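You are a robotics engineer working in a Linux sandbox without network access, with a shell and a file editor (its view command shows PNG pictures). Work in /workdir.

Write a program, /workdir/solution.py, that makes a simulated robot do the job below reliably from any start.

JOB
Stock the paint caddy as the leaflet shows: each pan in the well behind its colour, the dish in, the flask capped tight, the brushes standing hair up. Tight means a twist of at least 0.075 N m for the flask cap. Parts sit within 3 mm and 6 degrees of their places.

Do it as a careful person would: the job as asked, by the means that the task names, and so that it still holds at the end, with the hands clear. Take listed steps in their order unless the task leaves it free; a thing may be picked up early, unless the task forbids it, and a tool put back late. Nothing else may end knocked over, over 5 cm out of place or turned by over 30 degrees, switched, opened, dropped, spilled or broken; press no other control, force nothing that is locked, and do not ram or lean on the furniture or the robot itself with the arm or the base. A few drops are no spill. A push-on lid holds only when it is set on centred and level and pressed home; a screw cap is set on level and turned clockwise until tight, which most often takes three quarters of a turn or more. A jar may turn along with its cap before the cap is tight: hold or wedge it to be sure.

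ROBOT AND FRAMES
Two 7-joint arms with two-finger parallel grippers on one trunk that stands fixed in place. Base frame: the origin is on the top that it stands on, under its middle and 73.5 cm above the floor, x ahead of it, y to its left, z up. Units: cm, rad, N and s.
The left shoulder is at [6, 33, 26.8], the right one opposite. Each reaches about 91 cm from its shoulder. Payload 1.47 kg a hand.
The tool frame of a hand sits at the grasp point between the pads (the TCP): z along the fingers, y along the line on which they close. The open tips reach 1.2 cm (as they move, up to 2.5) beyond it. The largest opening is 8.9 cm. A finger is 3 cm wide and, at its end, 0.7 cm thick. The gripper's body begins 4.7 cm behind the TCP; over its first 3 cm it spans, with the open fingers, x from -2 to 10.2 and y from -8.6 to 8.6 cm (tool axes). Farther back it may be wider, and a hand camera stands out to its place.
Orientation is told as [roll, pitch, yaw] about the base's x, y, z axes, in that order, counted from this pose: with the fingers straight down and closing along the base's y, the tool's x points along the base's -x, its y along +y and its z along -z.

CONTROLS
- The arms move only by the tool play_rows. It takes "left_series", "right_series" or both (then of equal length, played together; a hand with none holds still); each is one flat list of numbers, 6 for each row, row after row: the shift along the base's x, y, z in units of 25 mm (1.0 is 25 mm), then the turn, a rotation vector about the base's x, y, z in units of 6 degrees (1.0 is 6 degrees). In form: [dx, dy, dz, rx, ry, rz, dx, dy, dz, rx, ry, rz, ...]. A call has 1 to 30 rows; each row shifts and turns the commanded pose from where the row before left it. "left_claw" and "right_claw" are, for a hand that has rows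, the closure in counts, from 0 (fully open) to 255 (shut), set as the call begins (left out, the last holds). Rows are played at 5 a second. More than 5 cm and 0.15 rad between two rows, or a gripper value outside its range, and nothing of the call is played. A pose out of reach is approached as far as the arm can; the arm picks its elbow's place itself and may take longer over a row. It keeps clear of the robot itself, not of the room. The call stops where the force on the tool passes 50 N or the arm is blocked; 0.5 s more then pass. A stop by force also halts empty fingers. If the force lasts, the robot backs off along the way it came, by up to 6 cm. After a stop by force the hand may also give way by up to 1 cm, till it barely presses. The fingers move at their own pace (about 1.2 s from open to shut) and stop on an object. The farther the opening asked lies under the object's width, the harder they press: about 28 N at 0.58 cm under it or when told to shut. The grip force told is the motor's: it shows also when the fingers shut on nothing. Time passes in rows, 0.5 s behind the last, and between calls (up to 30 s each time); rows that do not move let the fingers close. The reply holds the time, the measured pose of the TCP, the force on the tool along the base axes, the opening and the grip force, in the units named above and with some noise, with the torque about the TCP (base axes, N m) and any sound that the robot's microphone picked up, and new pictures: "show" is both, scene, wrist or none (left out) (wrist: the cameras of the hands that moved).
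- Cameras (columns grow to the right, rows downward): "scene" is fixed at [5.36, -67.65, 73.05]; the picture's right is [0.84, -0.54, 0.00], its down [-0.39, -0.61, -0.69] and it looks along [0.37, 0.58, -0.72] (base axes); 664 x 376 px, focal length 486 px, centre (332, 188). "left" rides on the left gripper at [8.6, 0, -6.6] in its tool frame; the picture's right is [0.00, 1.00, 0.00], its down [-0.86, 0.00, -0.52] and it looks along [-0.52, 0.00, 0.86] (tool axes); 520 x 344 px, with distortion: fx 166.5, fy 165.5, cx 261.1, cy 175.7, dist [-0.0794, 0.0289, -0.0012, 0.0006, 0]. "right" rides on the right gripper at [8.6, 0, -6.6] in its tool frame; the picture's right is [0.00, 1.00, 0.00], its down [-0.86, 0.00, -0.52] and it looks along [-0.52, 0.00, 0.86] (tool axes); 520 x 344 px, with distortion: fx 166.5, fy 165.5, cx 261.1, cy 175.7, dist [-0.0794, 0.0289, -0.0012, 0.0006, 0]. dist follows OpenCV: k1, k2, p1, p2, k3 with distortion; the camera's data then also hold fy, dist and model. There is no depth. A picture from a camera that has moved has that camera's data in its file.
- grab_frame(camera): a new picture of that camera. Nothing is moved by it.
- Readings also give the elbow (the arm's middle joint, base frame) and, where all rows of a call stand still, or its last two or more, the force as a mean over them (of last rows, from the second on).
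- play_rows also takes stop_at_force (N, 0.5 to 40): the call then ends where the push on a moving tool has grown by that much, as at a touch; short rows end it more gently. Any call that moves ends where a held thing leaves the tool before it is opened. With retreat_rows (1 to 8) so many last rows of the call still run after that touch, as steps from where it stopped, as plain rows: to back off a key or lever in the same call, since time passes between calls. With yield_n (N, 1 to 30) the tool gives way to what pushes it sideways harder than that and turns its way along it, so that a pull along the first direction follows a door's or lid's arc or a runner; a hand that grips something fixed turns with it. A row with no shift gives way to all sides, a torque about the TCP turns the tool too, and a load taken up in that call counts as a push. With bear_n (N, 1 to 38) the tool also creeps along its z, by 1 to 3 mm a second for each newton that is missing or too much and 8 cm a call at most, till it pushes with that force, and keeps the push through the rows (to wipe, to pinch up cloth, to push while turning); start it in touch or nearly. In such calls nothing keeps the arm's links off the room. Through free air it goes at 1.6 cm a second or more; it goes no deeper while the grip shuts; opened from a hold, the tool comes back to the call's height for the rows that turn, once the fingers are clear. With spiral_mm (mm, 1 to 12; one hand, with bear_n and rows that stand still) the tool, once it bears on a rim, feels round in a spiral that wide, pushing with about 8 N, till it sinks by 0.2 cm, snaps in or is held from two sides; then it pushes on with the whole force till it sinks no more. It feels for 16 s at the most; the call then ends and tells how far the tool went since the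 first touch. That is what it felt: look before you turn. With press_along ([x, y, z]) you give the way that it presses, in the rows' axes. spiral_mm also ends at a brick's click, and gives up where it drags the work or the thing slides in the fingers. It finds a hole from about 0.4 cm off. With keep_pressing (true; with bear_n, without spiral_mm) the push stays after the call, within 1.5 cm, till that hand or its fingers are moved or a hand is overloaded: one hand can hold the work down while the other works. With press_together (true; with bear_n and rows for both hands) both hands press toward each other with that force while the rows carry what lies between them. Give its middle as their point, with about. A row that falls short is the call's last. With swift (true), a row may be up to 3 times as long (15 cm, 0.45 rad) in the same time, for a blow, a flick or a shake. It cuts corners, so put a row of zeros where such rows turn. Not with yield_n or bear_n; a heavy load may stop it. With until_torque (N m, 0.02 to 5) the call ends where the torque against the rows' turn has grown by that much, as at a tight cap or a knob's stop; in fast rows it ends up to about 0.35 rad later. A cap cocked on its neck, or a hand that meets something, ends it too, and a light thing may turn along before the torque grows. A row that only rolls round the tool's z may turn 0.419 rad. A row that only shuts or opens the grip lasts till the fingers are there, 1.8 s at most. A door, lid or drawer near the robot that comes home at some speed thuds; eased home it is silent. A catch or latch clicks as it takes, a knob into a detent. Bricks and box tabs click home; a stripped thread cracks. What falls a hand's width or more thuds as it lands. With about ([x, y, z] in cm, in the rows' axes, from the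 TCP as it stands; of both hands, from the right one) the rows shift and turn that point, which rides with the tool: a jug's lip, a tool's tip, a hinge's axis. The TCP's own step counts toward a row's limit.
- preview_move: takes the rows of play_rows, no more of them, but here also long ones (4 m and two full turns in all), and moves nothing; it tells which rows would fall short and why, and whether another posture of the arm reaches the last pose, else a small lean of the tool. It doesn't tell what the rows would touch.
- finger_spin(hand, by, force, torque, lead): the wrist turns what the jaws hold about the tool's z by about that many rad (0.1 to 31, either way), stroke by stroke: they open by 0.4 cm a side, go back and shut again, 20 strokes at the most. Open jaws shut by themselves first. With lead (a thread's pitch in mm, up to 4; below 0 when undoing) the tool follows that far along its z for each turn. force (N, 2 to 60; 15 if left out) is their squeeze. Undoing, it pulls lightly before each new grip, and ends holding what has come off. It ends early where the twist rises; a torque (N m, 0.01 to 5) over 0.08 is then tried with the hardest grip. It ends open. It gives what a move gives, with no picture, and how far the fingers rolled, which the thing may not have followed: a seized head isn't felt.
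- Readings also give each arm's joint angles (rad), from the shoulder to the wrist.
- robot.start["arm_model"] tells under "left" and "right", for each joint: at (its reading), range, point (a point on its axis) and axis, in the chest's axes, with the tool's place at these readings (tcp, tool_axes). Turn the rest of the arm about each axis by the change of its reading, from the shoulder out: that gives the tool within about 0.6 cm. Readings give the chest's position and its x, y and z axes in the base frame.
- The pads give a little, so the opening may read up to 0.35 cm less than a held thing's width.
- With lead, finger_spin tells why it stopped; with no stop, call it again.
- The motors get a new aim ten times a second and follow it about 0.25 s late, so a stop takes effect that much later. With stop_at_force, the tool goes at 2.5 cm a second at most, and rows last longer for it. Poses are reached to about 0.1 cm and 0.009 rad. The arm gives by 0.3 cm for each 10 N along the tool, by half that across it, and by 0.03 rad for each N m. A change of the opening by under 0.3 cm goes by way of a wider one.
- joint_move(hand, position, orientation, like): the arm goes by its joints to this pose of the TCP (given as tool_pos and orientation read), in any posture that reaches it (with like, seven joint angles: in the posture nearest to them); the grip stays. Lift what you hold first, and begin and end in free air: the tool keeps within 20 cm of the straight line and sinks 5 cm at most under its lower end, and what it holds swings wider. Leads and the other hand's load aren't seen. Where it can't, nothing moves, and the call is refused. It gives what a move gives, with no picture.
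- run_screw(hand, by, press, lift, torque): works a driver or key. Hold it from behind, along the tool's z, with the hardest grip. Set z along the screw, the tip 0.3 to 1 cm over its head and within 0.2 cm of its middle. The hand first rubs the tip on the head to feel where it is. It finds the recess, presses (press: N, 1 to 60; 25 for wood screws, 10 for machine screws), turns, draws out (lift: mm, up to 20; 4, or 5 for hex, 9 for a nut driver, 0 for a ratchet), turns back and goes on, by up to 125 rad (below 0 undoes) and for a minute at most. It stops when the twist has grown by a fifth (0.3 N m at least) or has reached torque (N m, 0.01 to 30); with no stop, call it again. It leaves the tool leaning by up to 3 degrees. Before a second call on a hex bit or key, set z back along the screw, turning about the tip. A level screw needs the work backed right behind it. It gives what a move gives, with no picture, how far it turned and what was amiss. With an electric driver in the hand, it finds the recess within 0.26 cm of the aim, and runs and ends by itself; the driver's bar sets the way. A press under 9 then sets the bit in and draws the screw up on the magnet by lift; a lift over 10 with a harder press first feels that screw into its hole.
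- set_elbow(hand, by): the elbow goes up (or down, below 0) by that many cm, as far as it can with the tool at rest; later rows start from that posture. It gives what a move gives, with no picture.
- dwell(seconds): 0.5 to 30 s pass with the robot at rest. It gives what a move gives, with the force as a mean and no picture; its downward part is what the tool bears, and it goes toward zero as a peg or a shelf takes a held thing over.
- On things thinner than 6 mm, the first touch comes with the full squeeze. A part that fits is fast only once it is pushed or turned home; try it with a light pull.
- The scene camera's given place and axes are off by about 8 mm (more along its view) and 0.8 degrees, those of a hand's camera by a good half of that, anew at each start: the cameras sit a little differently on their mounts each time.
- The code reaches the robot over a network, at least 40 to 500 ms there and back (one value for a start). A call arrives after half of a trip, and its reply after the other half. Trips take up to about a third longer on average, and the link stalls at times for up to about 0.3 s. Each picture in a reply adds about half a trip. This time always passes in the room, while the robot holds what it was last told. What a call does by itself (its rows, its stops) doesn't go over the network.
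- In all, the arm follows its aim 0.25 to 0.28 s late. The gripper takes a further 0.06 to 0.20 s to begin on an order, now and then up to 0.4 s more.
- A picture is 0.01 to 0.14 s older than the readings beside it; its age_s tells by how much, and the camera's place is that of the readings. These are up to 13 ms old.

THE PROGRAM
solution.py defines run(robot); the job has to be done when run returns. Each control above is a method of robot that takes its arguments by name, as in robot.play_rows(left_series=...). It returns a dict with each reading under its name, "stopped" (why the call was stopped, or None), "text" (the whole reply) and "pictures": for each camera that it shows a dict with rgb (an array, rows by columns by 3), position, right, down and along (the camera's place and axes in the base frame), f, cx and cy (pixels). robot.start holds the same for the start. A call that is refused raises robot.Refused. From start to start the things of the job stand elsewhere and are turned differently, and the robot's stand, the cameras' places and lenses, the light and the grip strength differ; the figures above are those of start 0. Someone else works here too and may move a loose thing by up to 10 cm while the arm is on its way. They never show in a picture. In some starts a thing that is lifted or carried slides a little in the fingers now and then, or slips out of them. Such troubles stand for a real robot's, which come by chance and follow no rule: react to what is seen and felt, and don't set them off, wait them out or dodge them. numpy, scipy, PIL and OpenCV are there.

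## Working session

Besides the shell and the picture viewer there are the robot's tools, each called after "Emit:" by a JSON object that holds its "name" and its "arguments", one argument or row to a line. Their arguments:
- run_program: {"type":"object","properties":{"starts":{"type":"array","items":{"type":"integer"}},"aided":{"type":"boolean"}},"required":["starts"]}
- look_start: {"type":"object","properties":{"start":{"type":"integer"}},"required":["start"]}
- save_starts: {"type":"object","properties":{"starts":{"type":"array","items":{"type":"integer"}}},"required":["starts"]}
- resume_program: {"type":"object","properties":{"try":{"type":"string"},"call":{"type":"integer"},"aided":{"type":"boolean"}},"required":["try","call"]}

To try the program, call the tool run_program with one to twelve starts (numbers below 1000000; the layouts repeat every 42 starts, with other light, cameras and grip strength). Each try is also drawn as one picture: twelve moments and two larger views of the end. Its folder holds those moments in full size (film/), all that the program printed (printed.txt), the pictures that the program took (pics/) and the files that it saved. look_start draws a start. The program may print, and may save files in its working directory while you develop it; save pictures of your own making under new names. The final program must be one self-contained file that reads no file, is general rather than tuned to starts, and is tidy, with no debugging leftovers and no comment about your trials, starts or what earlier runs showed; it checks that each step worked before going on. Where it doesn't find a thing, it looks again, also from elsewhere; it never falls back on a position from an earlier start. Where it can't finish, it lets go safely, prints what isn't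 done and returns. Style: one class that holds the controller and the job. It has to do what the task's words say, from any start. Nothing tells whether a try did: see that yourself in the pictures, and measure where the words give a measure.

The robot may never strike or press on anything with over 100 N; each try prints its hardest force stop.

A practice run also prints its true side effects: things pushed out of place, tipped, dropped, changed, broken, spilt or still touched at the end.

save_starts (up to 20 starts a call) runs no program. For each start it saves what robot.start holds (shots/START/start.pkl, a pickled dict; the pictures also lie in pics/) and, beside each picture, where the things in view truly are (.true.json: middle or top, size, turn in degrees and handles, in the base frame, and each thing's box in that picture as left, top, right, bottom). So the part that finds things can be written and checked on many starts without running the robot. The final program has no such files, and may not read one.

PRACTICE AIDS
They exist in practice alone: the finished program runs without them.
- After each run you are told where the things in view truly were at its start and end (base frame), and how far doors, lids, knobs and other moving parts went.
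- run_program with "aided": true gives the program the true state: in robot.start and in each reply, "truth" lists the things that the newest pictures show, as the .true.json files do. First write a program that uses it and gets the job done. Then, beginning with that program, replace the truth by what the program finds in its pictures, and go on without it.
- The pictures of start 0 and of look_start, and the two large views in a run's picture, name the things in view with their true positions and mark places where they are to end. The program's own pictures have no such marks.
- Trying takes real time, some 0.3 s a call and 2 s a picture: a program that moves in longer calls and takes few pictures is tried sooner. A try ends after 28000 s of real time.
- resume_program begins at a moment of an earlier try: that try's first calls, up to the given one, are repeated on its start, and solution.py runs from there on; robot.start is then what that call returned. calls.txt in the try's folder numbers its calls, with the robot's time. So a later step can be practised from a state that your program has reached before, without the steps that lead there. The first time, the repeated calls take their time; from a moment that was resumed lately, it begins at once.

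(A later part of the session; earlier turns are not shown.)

```bash
cd /workdir; cat src/20_vision.py src/25_caddy.py src/30_search.py
```

```text
# ---------------------------------------------------------------- pictures

def project(view, points):
    """Pixel places of points; those behind the camera or far beside it land outside the picture."""
    local = (points - view.pose[:3, 3]) @ view.pose[:3, :3]
    depth = np.maximum(local[..., 2], 1e-3)
    x, y = np.clip(local[..., 0] / depth, -4, 4), np.clip(local[..., 1] / depth, -4, 4)
    k1, k2, p1, p2, k3 = view.dist
    square = x * x + y * y
    gain = 1 + square * (k1 + square * (k2 + square * k3))
    bent = np.stack([x * gain + 2 * p1 * x * y + p2 * (square + 2 * x * x),
                     y * gain + 2 * p2 * x * y + p1 * (square + 2 * y * y)], -1)
    return bent * view.focal + view.centre


def sample(image, pixels):
    """Interpolated values of an image at an array of pixel places; zero outside."""
    flat = np.clip(pixels.reshape(-1, 2), -9, 9999).astype(np.float32)
    padded = np.pad(flat, ((0, 1024 - len(flat) % 1024), (0, 0))).reshape(-1, 1024, 2)
    values = cv2.remap(image, padded, None, cv2.INTER_LINEAR)
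    return values.reshape(-1, *image.shape[2:])[:len(flat)].reshape(pixels.shape[:-1] + image.shape[2:])


def make_view(picture, mount, opening):
    """A hand camera's picture with its corrected pose, its edge strengths and the hand masked out."""
    axes = Rotation.from_matrix(np.array([picture[key] for key in ("right", "down", "along")]).T).as_matrix()
    view = SimpleNamespace(told=frame(picture["position"], axes), rgb=picture["rgb"].astype(np.float32),
                           focal=np.array([picture["f"], picture.get("fy", picture["f"])]),
                           centre=np.array([picture["cx"], picture["cy"]]),
                           dist=np.array(picture.get("dist", np.zeros(5)), float))
    view.tool = view.told @ inverse(CAMERA_ON_TOOL)
    remount(view, mount)
    fine = cv2.resize(np.log(view.rgb + 25), None, fx=2, fy=2, interpolation=cv2.INTER_CUBIC)
    fine = cv2.GaussianBlur(fine, (0, 0), 0.8)
    across, down = (cv2.Sobel(fine, cv2.CV_32F, dx, 1 - dx, scale=0.25) for dx in (1, 0))
    view.edges = np.dstack([(a * b).mean(2) for a, b in ((across, across), (across, down), (down, down))])
    view.free = np.zeros(view.rgb.shape[:2], np.float32)
    view.free[3:-3, 3:-3] = 1
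    hand = hand_shape(round(opening, 1))
    view.screens = placed_hulls(hand, view.tool)[:-2]
    for piece in hand.piece_corners[:-2]:
        corners = cv2.convexHull(project(view, apply(view.tool, piece)).astype(np.float32))
        cv2.fillConvexPoly(view.free, np.round(corners).astype(np.int32), 0)
    view.table = table_colour(view)
    return view


def remount(view, mount):
    view.pose = view.told @ frame(mount[:3], spun(mount[3:]))


def edge_strength(view, pixels, normals):
    """Size of the colour gradient along the normals, and across them."""
    tensor = sample(view.edges, 2 * pixels + 0.5)
    nx, ny = normals[..., 0], normals[..., 1]
    square = tensor[..., 0] * nx * nx + 2 * tensor[..., 1] * nx * ny + tensor[..., 2] * ny * ny
    return np.sqrt(np.maximum(square, 0)), np.sqrt(np.maximum(tensor[..., 0] + tensor[..., 2] - square, 0))


def in_sight(view, points, screens=()):
    """Which of the points lie in the picture and behind neither the hand nor one of the screens."""
    pixels = project(view, points)
    shown = ((pixels > 3) & (pixels < np.subtract(view.free.shape[::-1], 4))).all(1)
    for hull in (*view.screens, *screens):
        shown[shown] = ~hidden_by(hull, points[shown], view.pose[:3, 3])
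    return shown


def visible_edges(view, shape, pose, screens=()):
    """Edge points of a shape that the view shows, and their normals in the picture."""
    eye = apply(inverse(pose), view.pose[:3, 3])
    front_a, front_b = (((eye - shape.points) * face).sum(1) > 0 for face in (shape.face_a, shape.face_b))
    index = np.flatnonzero(np.where(shape.soft, front_a ^ front_b, front_a | front_b))
    for number, hull in enumerate(shape.hulls):
        index = index[(shape.piece[index] == number) | ~hidden_by(hull, shape.points[index], eye)]
    index = index[in_sight(view, apply(pose, shape.points[index]), screens)]
    start, end = (project(view, apply(pose, shape.points[index] + by * shape.along[index])) for by in (0, 0.02))
    return shape.points[index], unit(end - start)[:, ::-1] * (1, -1)


def edge_match(view, pixels, normals):
    """Near 1 where the picture has a clean edge across the normal, near 0 where it has none."""
    along, across = edge_strength(view, pixels, normals)
    return (along - across) / (along + across + 0.035)


def shape_score(views, shape, pose, screens=()):
    """How well a shape's edges lie on edges of the pictures."""
    matches = [np.zeros(4)]
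    for view in views:
        points, normals = visible_edges(view, shape, pose, screens)
        matches.append(edge_match(view, project(view, apply(pose, points)), normals))
    return float(np.concatenate(matches).mean())


def scan_shape(views, shape, poses, shifts, screens=(), toll=0.0):
    """The best of all the poses, each tried at all the shifts; each cm away from the first pose costs the toll."""
    best = (-np.inf, poses[0])
    for pose in poses:
        total, count = np.zeros(len(shifts)), 8
        for view in views:
            points, normals = visible_edges(view, shape, pose, screens)
            total += edge_match(view, project(view, apply(pose, points) + shifts[:, None]), normals).sum(1)
            count += len(points)
        scores = total / count - toll * (length(shifts) + distance(shape, pose, poses[0]))
        if scores.max() > best[0]:
            best = (scores.max(), frame(shifts[scores.argmax()]) @ pose)
    return best[1]


def fit_shape(views, shape, pose_of, spreads, screens=()):
    """Slide a shape's edges onto those of the pictures.

    pose_of turns values into a pose; they start at zero and are believed to within their spreads.
    Returns the values that fit best.
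    """
    spreads = np.array(spreads, float)
    values = np.zeros(len(spreads))
    for reach in (2.0, 1.5, 1.0, 1.0):
        pose, offsets = pose_of(values), np.arange(-reach, reach + 0.01, 0.25)
        others = [pose_of(values + 1e-3 * change) for change in np.eye(len(values))]
        slopes, gaps, weights = [np.zeros((0, len(values)))], [np.zeros(0)], [np.zeros(0)]
        for view in views:
            points, normals = visible_edges(view, shape, pose, screens)
            pixels, rows = project(view, apply(pose, points)), np.arange(len(points))
            profile, _ = edge_strength(view, pixels[:, None] + offsets[:, None] * normals[:, None], normals[:, None])
            crest = (profile[:, 1:-1] >= profile[:, :-2]) & (profile[:, 1:-1] > profile[:, 2:])
            peak = (crest * profile[:, 1:-1] * np.exp(-(offsets[1:-1] / reach) ** 2)).argmax(1)
            before, top, after = (profile[rows, peak + i] for i in range(3))
            shift = np.clip(0.5 * (before - after) / np.minimum(before - 2 * top + after, -1e-9), -1, 1)
            gaps.append(offsets[peak + 1] + 0.25 * shift)
            weights.append(crest[rows, peak] * top ** 2 / (top ** 2 + 0.05 ** 2))
            slopes.append(np.stack([((project(view, apply(other, points)) - pixels) * normals).sum(1) / 1e-3
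                                    for other in others], 1))
        slope, gap, weight, step = np.vstack(slopes), np.concatenate(gaps), np.concatenate(weights), 0 * values
        for _ in range(5):
            trust = weight / (1 + ((gap - slope @ step) / (0.4 * reach)) ** 2)
            step = np.linalg.solve(slope.T * trust @ slope + np.diag(spreads ** -2),
                                   slope.T * trust @ gap - values / spreads ** 2)
        values = values + step
    return values


def plane_patch(view, pose, half_x, half_y, step):
    """The picture laid flat on a patch of a frame's xy plane (rows along y), and where it is valid."""
    x, y = np.meshgrid(*(np.arange(-round(half / step), round(half / step) + 1) * step for half in (half_x, half_y)))
    pixels = project(view, apply(pose, np.dstack([x, y, 0 * x])))
    return sample(view.rgb, pixels), sample(view.free, pixels) > 0.9


def paint_mark(image, x, y, kind, colour):
    """Draw one of the caddy's marks; x and y are the pixels' places counted from its middle."""
    if kind == "label":
        image[(abs(x) < 1.17) & (abs(y) < 0.67)] = (228, 224, 216)
        image[(abs(x / 0.97) ** 4 + abs(y / 0.47) ** 4) < 1] = PAINTS[colour]
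    elif kind == "dot":
        image[np.hypot(x, y) < 0.5] = PAINTS[colour]
    else:
        image[np.hypot(x, y) < BRUSH_RADII[colour] + 0.05] = (65, 42, 20)


def find_marks(view, caddy, reach, screens=()):
    """Numbers and pixel places of the caddy's marks that the view shows within reach of where they should be."""
    step, numbers, pixels = 0.05, [], []
    margin = round(reach / step)
    x, y = np.meshgrid(*[np.arange(-40, 41) * step] * 2)
    for number, (kind, colour, place) in enumerate(MARKS):
        spot, (wide, high) = caddy @ frame(place), (25, 15) if kind == "label" else (16, 16)
        rim = apply(spot, np.c_[outline(wide * step, high * step), np.zeros(4)])
        if not in_sight(view, rim, screens).all():
            continue
        drawing = np.full((81, 81, 3), WOOD_RGB, np.float32)
        paint_mark(drawing, x, y, kind, colour)
        blur = 0.8 * length(spot[:3, 3] - view.pose[:3, 3]) / view.focal[0] / step
        drawing = cv2.GaussianBlur(drawing, (0, 0), blur)[40 - high:41 + high, 40 - wide:41 + wide]
        patch, _ = plane_patch(view, spot, (wide + margin) * step, (high + margin) * step, step)
        match = cv2.matchTemplate(patch, drawing, cv2.TM_CCOEFF_NORMED)
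        row, column = np.unravel_index(match.argmax(), match.shape)
        if match.max() > 0.78 and 0 < min(row, column) and max(row, column) < 2 * margin:
            fine = [0.5 * (a - c) / min(a - 2 * b + c, -1e-9)
                    for a, b, c in (match[row, column - 1:column + 2], match[row - 1:row + 2, column])]
            numbers.append(number)
            pixels.append(project(view, apply(spot, np.r_[(np.add((column, row), fine) - margin) * step, 0])))
    return np.array(numbers, int), np.array(pixels).reshape(-1, 2)


def fit_caddy(views, caddy, reach, mount=None, screens=()):
    """Fit the caddy to its marks, and with it the camera's mount if one is given.

    Returns the caddy's pose, the mount and the number of marks that agree with them.
    """
    found = [find_marks(view, caddy, reach, screens) for view in views]

    def misses(values):
        for view in views if mount is not None else ():
            remount(view, values[3:])
        places = apply(slid(caddy, values), MARK_PLACES)
        return np.vstack([project(view, places[numbers]) - pixels for view, (numbers, pixels) in zip(views, found)])

    start = np.r_[np.zeros(3), [] if mount is None else mount]
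    stiffness = np.array([0.1, 0.1, 8.0, 0.4, 0.4, 0.4, 20, 20, 20])[:len(start)]
    values = least_squares(lambda v: np.r_[misses(v).ravel(), v * stiffness], start, loss="soft_l1", f_scale=0.3).x
    return slid(caddy, values), values[3:], int((length(misses(values)) < 1.0).sum())


def tint(rgb):
    """Hue and saturation of colours as two numbers that do not depend on brightness."""
    level = np.log(np.asarray(rgb, np.float32) + 12)
    return np.stack([level[..., 0] - level[..., 2], level[..., 1] - (level[..., 0] + level[..., 2]) / 2], -1)


def spot_caddy(views):
    """Rough pose of the caddy, from the colours of its top."""
    step, middle = 0.4, frame((30, -15, CADDY_TOP))
    colours, weights = 0, 0
    for view in views:
        patch, valid = plane_patch(view, middle, 30, 50, step)
        colours, weights = colours + (tint(patch) - tint(view.table)) * valid[..., None], weights + valid
    colours, valid = np.float32(colours / np.maximum(weights, 1)[..., None]), weights > 0
    x, y = np.meshgrid(*[np.arange(-44, 45) * step] * 2)
    best = (-np.inf, None)
    for yaw in np.radians(np.arange(0, 360, 4)):
        u, v = x * np.cos(yaw) + y * np.sin(yaw), y * np.cos(yaw) - x * np.sin(yaw)
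        drawing = np.full((89, 89, 3), TABLE_RGB, np.float32)
        drawing[(abs(u) < 13.5) & (abs(v) < 7.5)] = WOOD_RGB
        for kind, colour, place in MARKS:
            paint_mark(drawing, u - place[0], v - place[1], kind, colour)
        model = cv2.GaussianBlur(tint(drawing) - tint(TABLE_RGB), (0, 0), 0.8)
        model -= ((abs(u) < 15.5) & (abs(v) < 9.5) & ((abs(u) > 13.5) | (abs(v) > 7.5)))[..., None] * np.float32([0.2, 0])
        gain = sum(cv2.filter2D(colours[..., i].clip(-1.2, 1.2), -1, model[..., i], borderType=cv2.BORDER_CONSTANT)
                   for i in range(2))
        gain -= 0.3 * cv2.filter2D(np.float32(valid), -1, (model ** 2).sum(2), borderType=cv2.BORDER_CONSTANT)
        row, column = np.unravel_index(gain.argmax(), gain.shape)
        if gain.max() > best[0]:
            best = (gain.max(), frame((column * step, row * step - 65, 0), turn(yaw)))
    return best[1]


def table_colour(view):
    """The table's colour in a view: the commonest greyish one in front of the robot."""
    patch, valid = plane_patch(view, frame((28, -5, 0)), 20, 32, 0.7)
    colours = patch[valid & (length(tint(patch) - tint(TABLE_RGB)) < 0.22)]
    return np.median(colours, 0) if len(colours) > 50 else TABLE_RGB



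# ---------------------------------------------------------------- searching the table

MAP_STEP, DIRECTIONS = 0.15, 12
MAP_X, MAP_Y = np.meshgrid(np.arange(0, 62, MAP_STEP), np.arange(-78, 40, MAP_STEP))


def edge_maps(views, height):
    """For each of the directions, how well the views agree on an edge at each place of a level plane."""
    angles = np.arange(DIRECTIONS)[:, None, None] * np.pi / DIRECTIONS
    total, weights = np.zeros((DIRECTIONS, *MAP_X.shape), np.float32), np.full(MAP_X.shape, 0.15, np.float32)
    for view in views:
        pixels = np.float32(project(view, np.dstack([MAP_X, MAP_Y, height + 0 * MAP_X])))
        shown = sample(view.free, pixels) > 0.9
        per_y, per_x = (slope[shown] for slope in np.gradient(pixels, axis=(0, 1)))
        weight = np.minimum(abs(per_x[:, 0] * per_y[:, 1] - per_x[:, 1] * per_y[:, 0]), 1.5)
        weight *= (view.pose[2, 3] / length(np.c_[MAP_X[shown], MAP_Y[shown], 0 * weight] - view.pose[:3, 3])) ** 2
        tangents = np.float32(np.cos(angles)) * per_x + np.float32(np.sin(angles)) * per_y
        normals = unit(tangents)[..., ::-1] * np.float32([1, -1])
        total[:, shown] += weight * edge_match(view, pixels[shown], normals)
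        weights[shown] += weight
    return total / weights


def outline_peaks(maps, ring, yaws, allowed, count):
    """The places (x, y, yaw) at which an outline lies best on the edge maps."""
    flat, margin = solid(block(ring, 0, 0.1)), int(length(ring).max() / MAP_STEP) + 2
    points, sides = (values[flat.points[:, 2] == 0, :2] for values in (flat.points, flat.along))
    padded, (rows, columns) = np.pad(maps, ((0, 0), (margin, margin), (margin, margin))), MAP_X.shape
    best, best_yaw = np.zeros((2, rows, columns), np.float32)
    for yaw in yaws:
        cells = np.round(points @ turn(yaw)[:2, :2].T / MAP_STEP).astype(int) + margin
        directions = np.round((heading(sides.T) + yaw) * DIRECTIONS / np.pi).astype(int) % DIRECTIONS
        score = sum(padded[k, i:i + rows, j:j + columns] for k, (j, i) in zip(directions, cells)) / len(points)
        best_yaw[score > best], best = yaw, np.maximum(best, score * allowed)
    peaks = np.argwhere((best == cv2.dilate(best, np.ones((13, 13)))) & (best > 0.12))
    peaks = sorted(map(tuple, peaks), key=lambda cell: -best[cell])[:count]
    return [(MAP_X[cell], MAP_Y[cell], best_yaw[cell]) for cell in peaks]


def find_leaflets(views):
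    """Poses of the leaflets that lean at the back, found by the step to white along their feet."""
    step, rises, weights = 0.25, 0, 0.5
    for view in views:
        patch, valid = plane_patch(view, frame((53, -10, 0)), 16, 70, step)
        level = np.log(np.maximum(patch.mean(2), view.table.mean()) + 10)
        valid = valid[:, 4:] & valid[:, :-4] & (view.pose[0, 3] < 50)
        rises, weights = rises + (level[:, 4:] - level[:, :-4]).clip(-0.1, 0.35) * valid, weights + valid
    rise, leaflets = np.float32(rises / weights), []
    x, y = np.meshgrid(*[np.arange(-84, 85) * step] * 2)
    yaws = np.radians(np.arange(-24, 25, 1.5))
    lines = [np.float32(np.maximum(1 - abs(x * np.cos(yaw) + y * np.sin(yaw)) / step, 0) * (np.hypot(x, y) < 21))
             for yaw in yaws]
    scores = np.array([cv2.filter2D(rise, -1, line / line.sum(), borderType=cv2.BORDER_CONSTANT) for line in lines])
    scores[:, :, :28] = 0
    while scores.max() > 0.12:
        number, row, column = np.unravel_index(scores.argmax(), scores.shape)
        leaflets.append(frame((37.5 + column * step, row * step - 80, 0), turn(yaws[number])))
        scores[:, max(row - 150, 0):row + 150] = 0
    return leaflets


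def nearest_views(views, point, count=4):
    """The views that show a point from nearest by."""
    shown = [view for view in views if sample(view.free, project(view, point)[None])[0] > 0.9]
    return sorted(shown, key=lambda view: length(view.pose[:3, 3] - point))[:count]


def colour_traits(rgb, table):
    return np.r_[tint(rgb) - tint(table), 0.6 * np.log((np.mean(rgb) + 12) / (np.mean(table) + 12))]


def colour_miss(views, thing, pose, screens=()):
    """How far the colours at a pose are from the thing's own, which glare may have washed out."""
    misses = []
    for points, colour in thing.patches:
        seen, points = [], apply(pose, points)
        for view in views:
            shown = in_sight(view, points, screens)
            if shown.mean() > 0.3:
                seen.append(colour_traits(np.median(sample(view.rgb, project(view, points[shown])), 0), view.table))
        options = [colour_traits(np.add(colour, glare), TABLE_RGB + glare / 2) for glare in (-15, 0, 15, 35)]
        if seen:
            misses.append(length(np.median(seen, 0) - options).min())
    return np.mean(misses) if misses else 9.0


def refine(views, thing, pose, screens=(), rise=1e-3, lean=1e-3):
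    """A thing's pose fitted to the views; rise and lean tell how unsure its height and its tilt are."""
    def pose_of(values):
        return nudged(pose, thing.middle, values[:3], values[3:])

    return pose_of(fit_shape(views, thing.shape, pose_of, (0.5, 0.5, rise, lean, lean, 0.2), screens))


def fit_hold(view, thing, hold, anchor, sideways):
    """Where a thing now sits between the jaws: closing shifts it sideways, carrying lets it sink and pivot.

    One camera cannot tell how far the thing is along its line of sight, so that part of the fit is left out.
    """
    closing, start = view.tool[:3, 1], view.tool @ hold
    ways = np.array([np.cross(closing, UP), -UP, unit(apply(start, anchor) - view.pose[:3, 3])])
    shifts = np.outer(np.arange(-24, 25) / 20, ways[0]) if sideways else np.outer(np.arange(-4, 20) / 20, ways[1])
    pivots = (0, *np.arange(-0.3, 0.31, 0.04)) if thing.kind == "brush" and not sideways else (0,)
    poses = [nudged(start, anchor, spin=pivot * closing) for pivot in pivots]
    start = scan_shape([view], thing.shape, poses, shifts, toll=0.15)

    def pose_of(values):
        return nudged(start, anchor, values[:3] @ ways, values[3] * closing)

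    spreads = (0.3, 1e-3, 0.3, 0.01) if sideways else (0.02, 0.3, 0.3, 0.01)
    return inverse(view.tool) @ pose_of(fit_shape([view], thing.shape, pose_of, spreads) * (1, 1, 0, 1))


def candidates(views, thing, floor, allowed):
    """Poses at which something shaped like the thing lies on a level floor, each with its score and views."""
    brush, found = thing.kind == "brush", []
    ring, height = (outline(5.75, thing.widths[0] / 2), thing.widths[0] / 2) if brush else thing.shape.top
    yaws = np.arange(0, np.pi, 0.04) if brush else np.arange(0, 6.28 / thing.turns, np.pi / DIRECTIONS)
    count = 20 if thing.kind in ("pan", "brush") else 4
    for x, y, yaw in outline_peaks(edge_maps(views, floor + height), ring, yaws, allowed, count):
        near = nearest_views(views, np.array([x, y, floor]))
        pose = frame((x, y, floor), turn(yaw))
        if brush:
            poses = [pose @ frame((0, 0, height), turn(half, np.pi / 2)) @ frame((0, 0, -5.75)) for half in (0, np.pi)]
            pose = min((scan_shape(near, thing.shape, [one], np.arange(-3, 3.1, 0.15)[:, None] * one[:3, 2])
                        for one in poses), key=lambda one: colour_miss(near, thing, one))
        if len(near) > 1 and (not brush or colour_miss(near, thing, pose) < 0.5):
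            pose = refine(near, thing, pose, rise=0.3 if brush else 1e-3)
            found.append((pose, shape_score(near, thing.shape, pose), near))
    return found


def identify(views, things, floor, allowed, caddy):
    """Poses, by name, of those of the things that lie on a level floor; they all have one shape."""
    found = candidates(views, things[0], floor, allowed)
    costs = np.full((len(things), len(found) + len(things)), -0.02)
    for (i, thing), (j, (pose, score, near)) in itertools.product(enumerate(things), enumerate(found)):
        remoteness = max(length(pose[:2, 3] - caddy[:2, 3]) - 40, 0)
        costs[i, j] = 0.7 * colour_miss(near, thing, pose) - score + 0.01 * remoteness + 0.15
    return {things[i].name: found[j][0] for i, j in zip(*linear_sum_assignment(costs)) if j < len(found)}
```

```bash
cd /workdir; cat src/35_grasp.py src/40_ctrl.py src/50_see.py
```

```text
# ---------------------------------------------------------------- grasps

PITCHES = (0, 0.3, -0.3, 0.5, -0.5, 0.62, 0.75, 0.9, 1.07)
RELEASE_ROOM, STAND_OFF = 0.8, 3.5


def pitch_cost(pitch):
    return abs(pitch) + 1.5 * pitch ** 2


def closing_lines(thing):
    """The lines along which the jaws can close on a thing as it lies: direction, width, twist and cost.

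    A twist is a turn of the jaws against the line, which they take out as they close.
    """
    axes = thing.pose[:3, :3]
    if len(thing.widths) == 2:
        lines = [(side * axes[:, 1], thing.widths[0], 0, 0) for side in (1, -1)]
        extra = 0.0 if thing.widths[0] == thing.widths[1] else 1.0
        lines += [(side * axes[:, 0], thing.widths[1], twist, extra + 3 * abs(twist))
                  for side in (1, -1) for twist in (0, 0.3, -0.3, 0.6, -0.6)[:5 if extra else 3]]
    elif abs(axes[2, 2]) > 0.99:
        lines = [(axes @ turn(yaw)[:, 1], thing.widths[0], 0, 0) for yaw in np.arange(12) * np.pi / 6]
    else:
        lines = [(side * unit(np.cross(UP, axes[:, 2])), thing.widths[0], 0, 0) for side in (1, -1)]
    return [(line, width, twist, cost + 4 * abs(line[2])) for line, width, twist, cost in lines if abs(line[2]) < 0.5]


def list_grasps(thing):
    """Ways to take hold of a thing as it lies. Upright, deep, centred and widely opened ones cost least."""
    grasps, offsets = [], (0, 0.5, -0.5, 1, -1)[:5 if len(thing.widths) == 2 else 3]
    for (line, width, twist, cost), (rank, anchor) in itertools.product(closing_lines(thing), enumerate(thing.anchors)):
        yaw = heading(line) - np.pi / 2 + twist
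        squaring = np.cross(line, turn(yaw)[:, 1])
        squared = nudged(thing.pose, anchor, spin=unit(squaring) * np.arcsin(length(squaring)))
        for pitch, depth, offset in itertools.product(PITCHES, (0.95, 0.55, 0.25, 0, -0.3), offsets):
            lead = np.clip(2.2 * pitch, -1.05, 1.05) + offset
            stance = grasp_stance(apply(thing.pose, anchor) - depth * UP, pitch, yaw, width, lead)
            total = cost + 0.4 * rank + pitch_cost(pitch) + 1.5 * abs(offset) - 1.5 * depth + (depth < 0)
            grasps += [SimpleNamespace(cost=total + extra, stance=stance, squared=squared, anchor=anchor, width=width,
                                       opening=round(width + room + 2.8 * length(squaring), 1))
                       for room, extra in ((1.4, 0), (0.7, 0.4))]
    return grasps


# ---------------------------------------------------------------- the controller and the job

class CaddyStocker:
    """The controller of both arms, and the job."""

    def __init__(self, robot):
        self.robot, self.readings = robot, robot.start
        chest = frame(robot.start["chest position"], np.transpose(robot.start["chest axes"]))
        self.arms = {hand: SimpleNamespace(
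            chest=chest, base=apply(chest, model["point"][0])[:2], side=np.sign(model["axis"][0][2]),
            points=np.array(model["point"]), axes=unit(np.array(model["axis"])), angles=np.array(model["at"]),
            limits=np.array(model["range"]), tool=frame(model["tcp"], np.transpose(model["tool_axes"])),
            mount=np.zeros(6), aim=self.tool(hand), settled=1, load=None, grasp=None, hold=None)
            for hand, model in robot.start["arm_model"].items()}
        self.things, self.caddy, self.leaflets = list_things(), None, []
        self.bare_places, self.failed_stances, self.strains, self.cap_is_tight = [], [], {}, False

    # ------------------------------------------------------------ moving

    def tool(self, hand):
        roll, pitch, yaw = self.readings[hand + "_orientation"]
        return frame(self.readings[hand + "_tool_pos"], turn(yaw, pitch, roll) @ FINGERS_DOWN)

    def opening(self, hand):
        return self.readings[hand + "_gripper_width"]

    def holding(self, hand, width):
        return max(width - 0.45, width / 3) < self.opening(hand) < width + 0.25

    def stance(self, hand):
        return stance_of(self.arms[hand].aim)

    def polar(self, hand, stance):
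        """A stance counted about the arm's base."""
        offset = stance[:2] - self.arms[hand].base
        return np.r_[length(offset), heading(offset), stance[2:4], (stance[4] - heading(offset)) % (2 * np.pi)]

    def from_polar(self, hand, polar):
        radius, bearing, z, pitch, yaw = polar
        return np.r_[self.arms[hand].base + radius * turn(bearing)[:2, 0], z, pitch, bearing + yaw]

    def take_reply(self, hand, reply, aim=None):
        """Note the readings, the commanded pose and a load that has slipped; tells whether the hand is at its aim.

        The commanded pose starts anew at the tool after a call that was cut short.
        """
        self.readings, arm = reply, self.arms[hand]
        tool, whole = self.tool(hand), aim is not None and not reply["stopped"]
        if whole:
            shift, spin = (tool - aim)[:3, 3], spin_of(tool[:3, :3] @ aim[:3, :3].T)
            whole = length(shift) < 0.5 and length(spin) < 0.03
        arm.settled = min(arm.settled + 1, 5) if whole else 1
        arm.aim = nudged(aim, (0, 0, 0), shift / arm.settled, spin / arm.settled) if whole else tool
        if arm.load and not self.holding(hand, arm.grasp.width):
            arm.load.last_place, arm.load = (arm.load.last_place + tool[:3, 3]) / 2, None
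            return False
        if arm.load:
            arm.load.last_place = apply(tool @ arm.hold, arm.load.middle)
        return whole

    def play(self, hand, stances, **options):
        """One call with a row for each stance; tells whether the hand got to the last one."""
        poses = [self.arms[hand].aim] + [tool_frame(stance) for stance in stances]
        rows = [np.r_[(after - before)[:3, 3] / 2.5, np.degrees(spin_of(after[:3, :3] @ before[:3, :3].T)) / 6]
                for before, after in zip(poses, poses[1:])]
        reply = self.robot.play_rows(**{hand + "_series": np.ravel(rows).tolist()}, **options)
        return self.take_reply(hand, reply, None if "bear_n" in options else poses[-1])

    def move(self, hand, stances, step=3.0, **options):
        """Move straight through the stances; tells whether the hand got to the last one."""
        way = subdivide([self.stance(hand), *stances], step, 0.13)
        return all(self.play(hand, way[first:first + 24], **options) for first in range(0, len(way), 24))

    def grip(self, hand, opening):
        claw = int(np.clip(round((FULL_OPENING - opening) / OPENING_PER_COUNT), 0, 255))
        self.readings = self.robot.play_rows(**{hand + "_series": [0.0] * 12, hand + "_claw": claw})

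    def fixtures(self):
        """Shapes and poses of the robot's columns, the leaflets and the caddy, which may be all but touched."""
        return ([(COLUMN, frame((*arm.base, 0))) for arm in self.arms.values()] + [(POLE, frame((2, 0, 0)))]
                + [(LEAFLET, pose) for pose in self.leaflets]
                + ([] if self.caddy is None else [(CADDY, self.caddy @ frame(-0.2 * UP))]))

    def obstacles(self, without=None):
        return self.fixtures() + [(thing.shape, thing.pose) for thing in self.things
                                  if thing.pose is not None and thing is not without]

    def gap(self, shape, pose, without=None):
        """How much room a shape has at a pose."""
        corners = apply(pose, shape.corners)
        gap, low, high = corners[:, 2].min() + 0.2, corners.min(0) - 3, corners.max(0) + 3
        for other, other_pose in self.obstacles(without):
            bounds = apply(other_pose, other.corners)
            if gap > 0 and (bounds.min(0) < high).all() and (low < bounds.max(0)).all():
                gap = min(gap, gap_between(shape, pose, other, other_pose))
        return gap

    def is_clear(self, hand, poses, room):
        """Whether the hand and its load have that much room at all the poses."""
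        arm = self.arms[hand]
        parts = [(hand_shape(round(self.opening(hand), 1)), np.eye(4))] + ([(arm.load.shape, arm.hold)] if arm.load else [])
        return all(self.gap(shape, pose @ hold) > room for pose in poses for shape, hold in parts)

    def way_up(self, hand, stance, height):
        """The way from a stance up to a height and out to where the elbow can stand upright, and that posture."""
        top = raised(stance, max(height - stance[2], 0))
        polar = self.polar(hand, top)
        for radius in np.arange(max(polar[0], 24), max(polar[0], 40) + 1, 2):
            gate = self.from_polar(hand, np.r_[radius, polar[1:]])
            angles, play = upright_posture(self.arms[hand], gate)
            if play > 0.15:
                return [top, gate], angles
        return [top], None

    def swing(self, hand, stance):
        """Go to a stance by the joints, with the elbow upright; tells whether the robot found a way."""
        try:
            reply = self.robot.joint_move(hand=hand, position=stance[:3].tolist(),
                                          orientation=[0.0, float(stance[3]), float(wrap(stance[4]))],
                                          like=upright_posture(self.arms[hand], stance)[0].tolist())
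        except self.robot.Refused:
            return False
        self.arms[hand].settled = 5
        self.take_reply(hand, reply, tool_frame(stance))
        return True

    def travel(self, hand, target, opening=None):
        """Go up as far as need be, across and gently down to the target; tells whether the hand got there."""
        arm, load = self.arms[hand], self.arms[hand].load
        for height in TRANSIT_HEIGHTS[hand] + np.arange(0, 19, 3):
            leaving, _ = self.way_up(hand, self.stance(hand), height)
            arriving, angles = self.way_up(hand, target, height)
            if angles is None:
                return False
            legs = [stance for leg in (leaving, arriving) for stance in subdivide(leg, 2.0, 1.0)]
            self.move(hand, leaving if self.is_clear(hand, map(tool_frame, legs), 0.2) else leaving[:1])
            if arm.load is not load:
                return False
            if opening is not None and abs(opening - self.opening(hand)) > 0.15:
                self.grip(hand, opening)
            now = np.array(self.readings[hand + "_joint angles"])
            arc = [arm_chain(arm, now + share * (angles - now))[0] for share in np.linspace(0.1, 0.9, 13)]
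            if self.is_clear(hand, map(tool_frame, legs), 0.2) and self.is_clear(hand, arc, 1.5):
                break
        if not self.swing(hand, arriving[-1]):
            _, bearing, _, _, yaw = (self.polar(hand, self.stance(hand)) + self.polar(hand, target)) / 2
            self.move(hand, self.way_up(hand, self.stance(hand), 24)[0])
            if not (self.swing(hand, self.from_polar(hand, (36, bearing, 26, 0, yaw))) and arm.load is load
                    and self.swing(hand, self.way_up(hand, target, 24)[0][-1])):
                return False
        if arm.load is not load or self.readings["stopped"]:
            return False
        way = [self.stance(hand), np.r_[target[:2], self.stance(hand)[2], target[3:]], target]
        return all(length((end - start)[:3]) < 0.2 or self.move(hand, [end], stop_at_force=10)
                   for start, end in zip(way, way[1:]))

    def park(self, hand):
        target = self.from_polar(hand, PARKS[hand])
        if length((self.stance(hand) - target)[:3]) > 2:
            self.travel(hand, target, FULL_OPENING)

    def make_way(self, hand):
        """Park the hand that is not this one."""
        self.park(HANDS[1 - HANDS.index(hand)])

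    # ------------------------------------------------------------ seeing

    def look(self, hand):
        picture = self.robot.grab_frame(camera=hand)["pictures"][hand]
        return make_view(picture, self.arms[hand].mount, self.opening(hand))

    def look_from(self, hand, polars):
        """Views from these stances, or from higher up and nearer to the arm where there is no room."""
        self.make_way(hand)
        arm, views = self.arms[hand], []
        for radius, bearing, z, pitch, yaw in polars:
            for step in range(8):
                stance = self.from_polar(hand, (max(radius - 2 * step, min(radius, 30)), bearing, z + 2 * step, pitch, yaw))
                if self.elbow_room(hand, stance) > 3 and self.gap(hand_shape(8.9), tool_frame(stance)) > 2:
                    break
            self.travel(hand, stance, None if arm.load else FULL_OPENING)
            views.append(self.look(hand))
        return views

    def look_around(self, hand, point):
        """Views of a point on the table from four sides, at two slants."""
        radius, bearing = self.polar(hand, np.r_[point[:3], 0, 0])[:2]
        polars = []
        for outward, across, z, pitch, yaw in ROUND_VIEWS:
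            reach = np.clip(radius + outward, 28, 52)
            polars.append((reach, bearing + across / reach, z, pitch, yaw))
        return self.look_from(hand, polars)

    def screens(self, without=None):
        """The hulls of the caddy and of the things, which may hide one another."""
        return placed_hulls(CADDY, self.caddy) + [
            hull for thing in self.things if thing.pose is not None and thing is not without
            for hull in placed_hulls(thing.shape, thing.pose)]

    def move_caddy(self, pose):
        for thing in self.things:
            if thing.done:
                thing.pose = pose @ inverse(self.caddy) @ thing.pose
        self.caddy = pose

    def find_caddy(self, hand, calibrate=False):
        """Fit the caddy, and if asked the hand's camera, to the caddy's marks; returns the views, if they agree."""
        arm = self.arms[hand]
        for attempt in range(4):
            views = self.look_around(hand, self.caddy[:3, 3])
            for guess in (lambda: self.caddy, lambda: spot_caddy(views)):
                caddy, mount = guess(), np.zeros(6) if calibrate else None
                for reach in (1.3, 0.6, 0.3):
                    caddy, mount, agreeing = fit_caddy(views, caddy, reach, mount)
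                if agreeing >= (24 if calibrate else 10):
                    self.move_caddy(caddy)
                    arm.mount = mount if calibrate else arm.mount
                    return views
            self.move_caddy(spot_caddy(views + (self.look_from(hand, SURVEYS[hand]) if attempt else [])))
        return []

    def track_caddy(self, view, load=()):
        """Follow the caddy by its marks; tells whether it is still about where it was."""
        screens = [*self.screens(), *load]
        for reach in (0.4, 1.2):
            caddy, _, agreeing = fit_caddy([view], self.caddy, reach, screens=screens)
            if agreeing >= 3:
                self.move_caddy(caddy)
                return True
        return shape_score([view], CADDY, self.caddy, screens[1:]) > 0.25

    def find_things(self, views, things):
        """Place those of the things that the views show lying about."""
        ground, allowed = np.dstack([MAP_X, MAP_Y, 0 * MAP_X + 0.5]), np.ones(MAP_X.shape, bool)
        for shape, pose in self.fixtures():
            (normals, offsets), = placed_hulls(shape, pose)
            allowed &= (ground @ normals.T - offsets).max(2) > 0
        for _, group in itertools.groupby(things, lambda thing: id(thing.shape)):
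            group = list(group)
            found = identify(views, group, REST_HEIGHT if group[0].kind == "brush" else 0, allowed, self.caddy)
            for thing in group:
                thing.pose = found.get(thing.name)
                if thing.pose is not None and thing.kind != "brush":
                    self.bare_places.append(thing.pose[:2, 3])

    def survey(self):
        """Find the caddy, calibrate both cameras on it and find the rest; tells whether the caddy was found."""
        views = self.look_from("right", SURVEYS["right"])
        self.caddy = spot_caddy(views)
        close = self.find_caddy("right", calibrate=True)
        if not close:
            return False
        for view in views:
            remount(view, self.arms["right"].mount)
        views += close
        self.leaflets = find_leaflets(views)
        close = self.find_caddy("left", calibrate=True)
        if close:
            views += close + self.look_from("left", SURVEYS["left"])
            self.leaflets = find_leaflets(views)
        self.find_things(views, self.things)
        return True

    def search(self, thing, attempt):
        """Look over the table again for all that is not stocked yet."""
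        views = self.look_from("right", SURVEYS["right"])
        self.find_things(views, [other for other in self.things if not other.done and other.kind != "brush"])

    def find_again(self, view, thing, pose):
        """The thing's pose in a view from close by, or None if it is not about where it should be."""
        screens, steps = self.screens(thing), np.arange(-0.6, 0.7, 0.1)
        shifts = np.array([(x, y, 0) for x in steps for y in steps])
        pose = refine([view], thing, scan_shape([view], thing.shape, [pose], shifts, screens, toll=0.05), screens)
        shown = shape_score([view], thing.shape, pose, screens) > 0.2 and colour_miss([view], thing, pose, screens) < 0.5
        return pose if shown else None

    def shows_seated(self, views, thing):
        """Whether the views show a thing sitting in its seat."""
        screens, seat = self.screens(thing), self.caddy @ thing.seat
        pose = refine(views, thing, seat, screens, rise=0.15, lean=0.05)
        return shape_score(views, thing.shape, pose, screens) > 0.3 and distance(thing.shape, pose, seat) < 0.4
```

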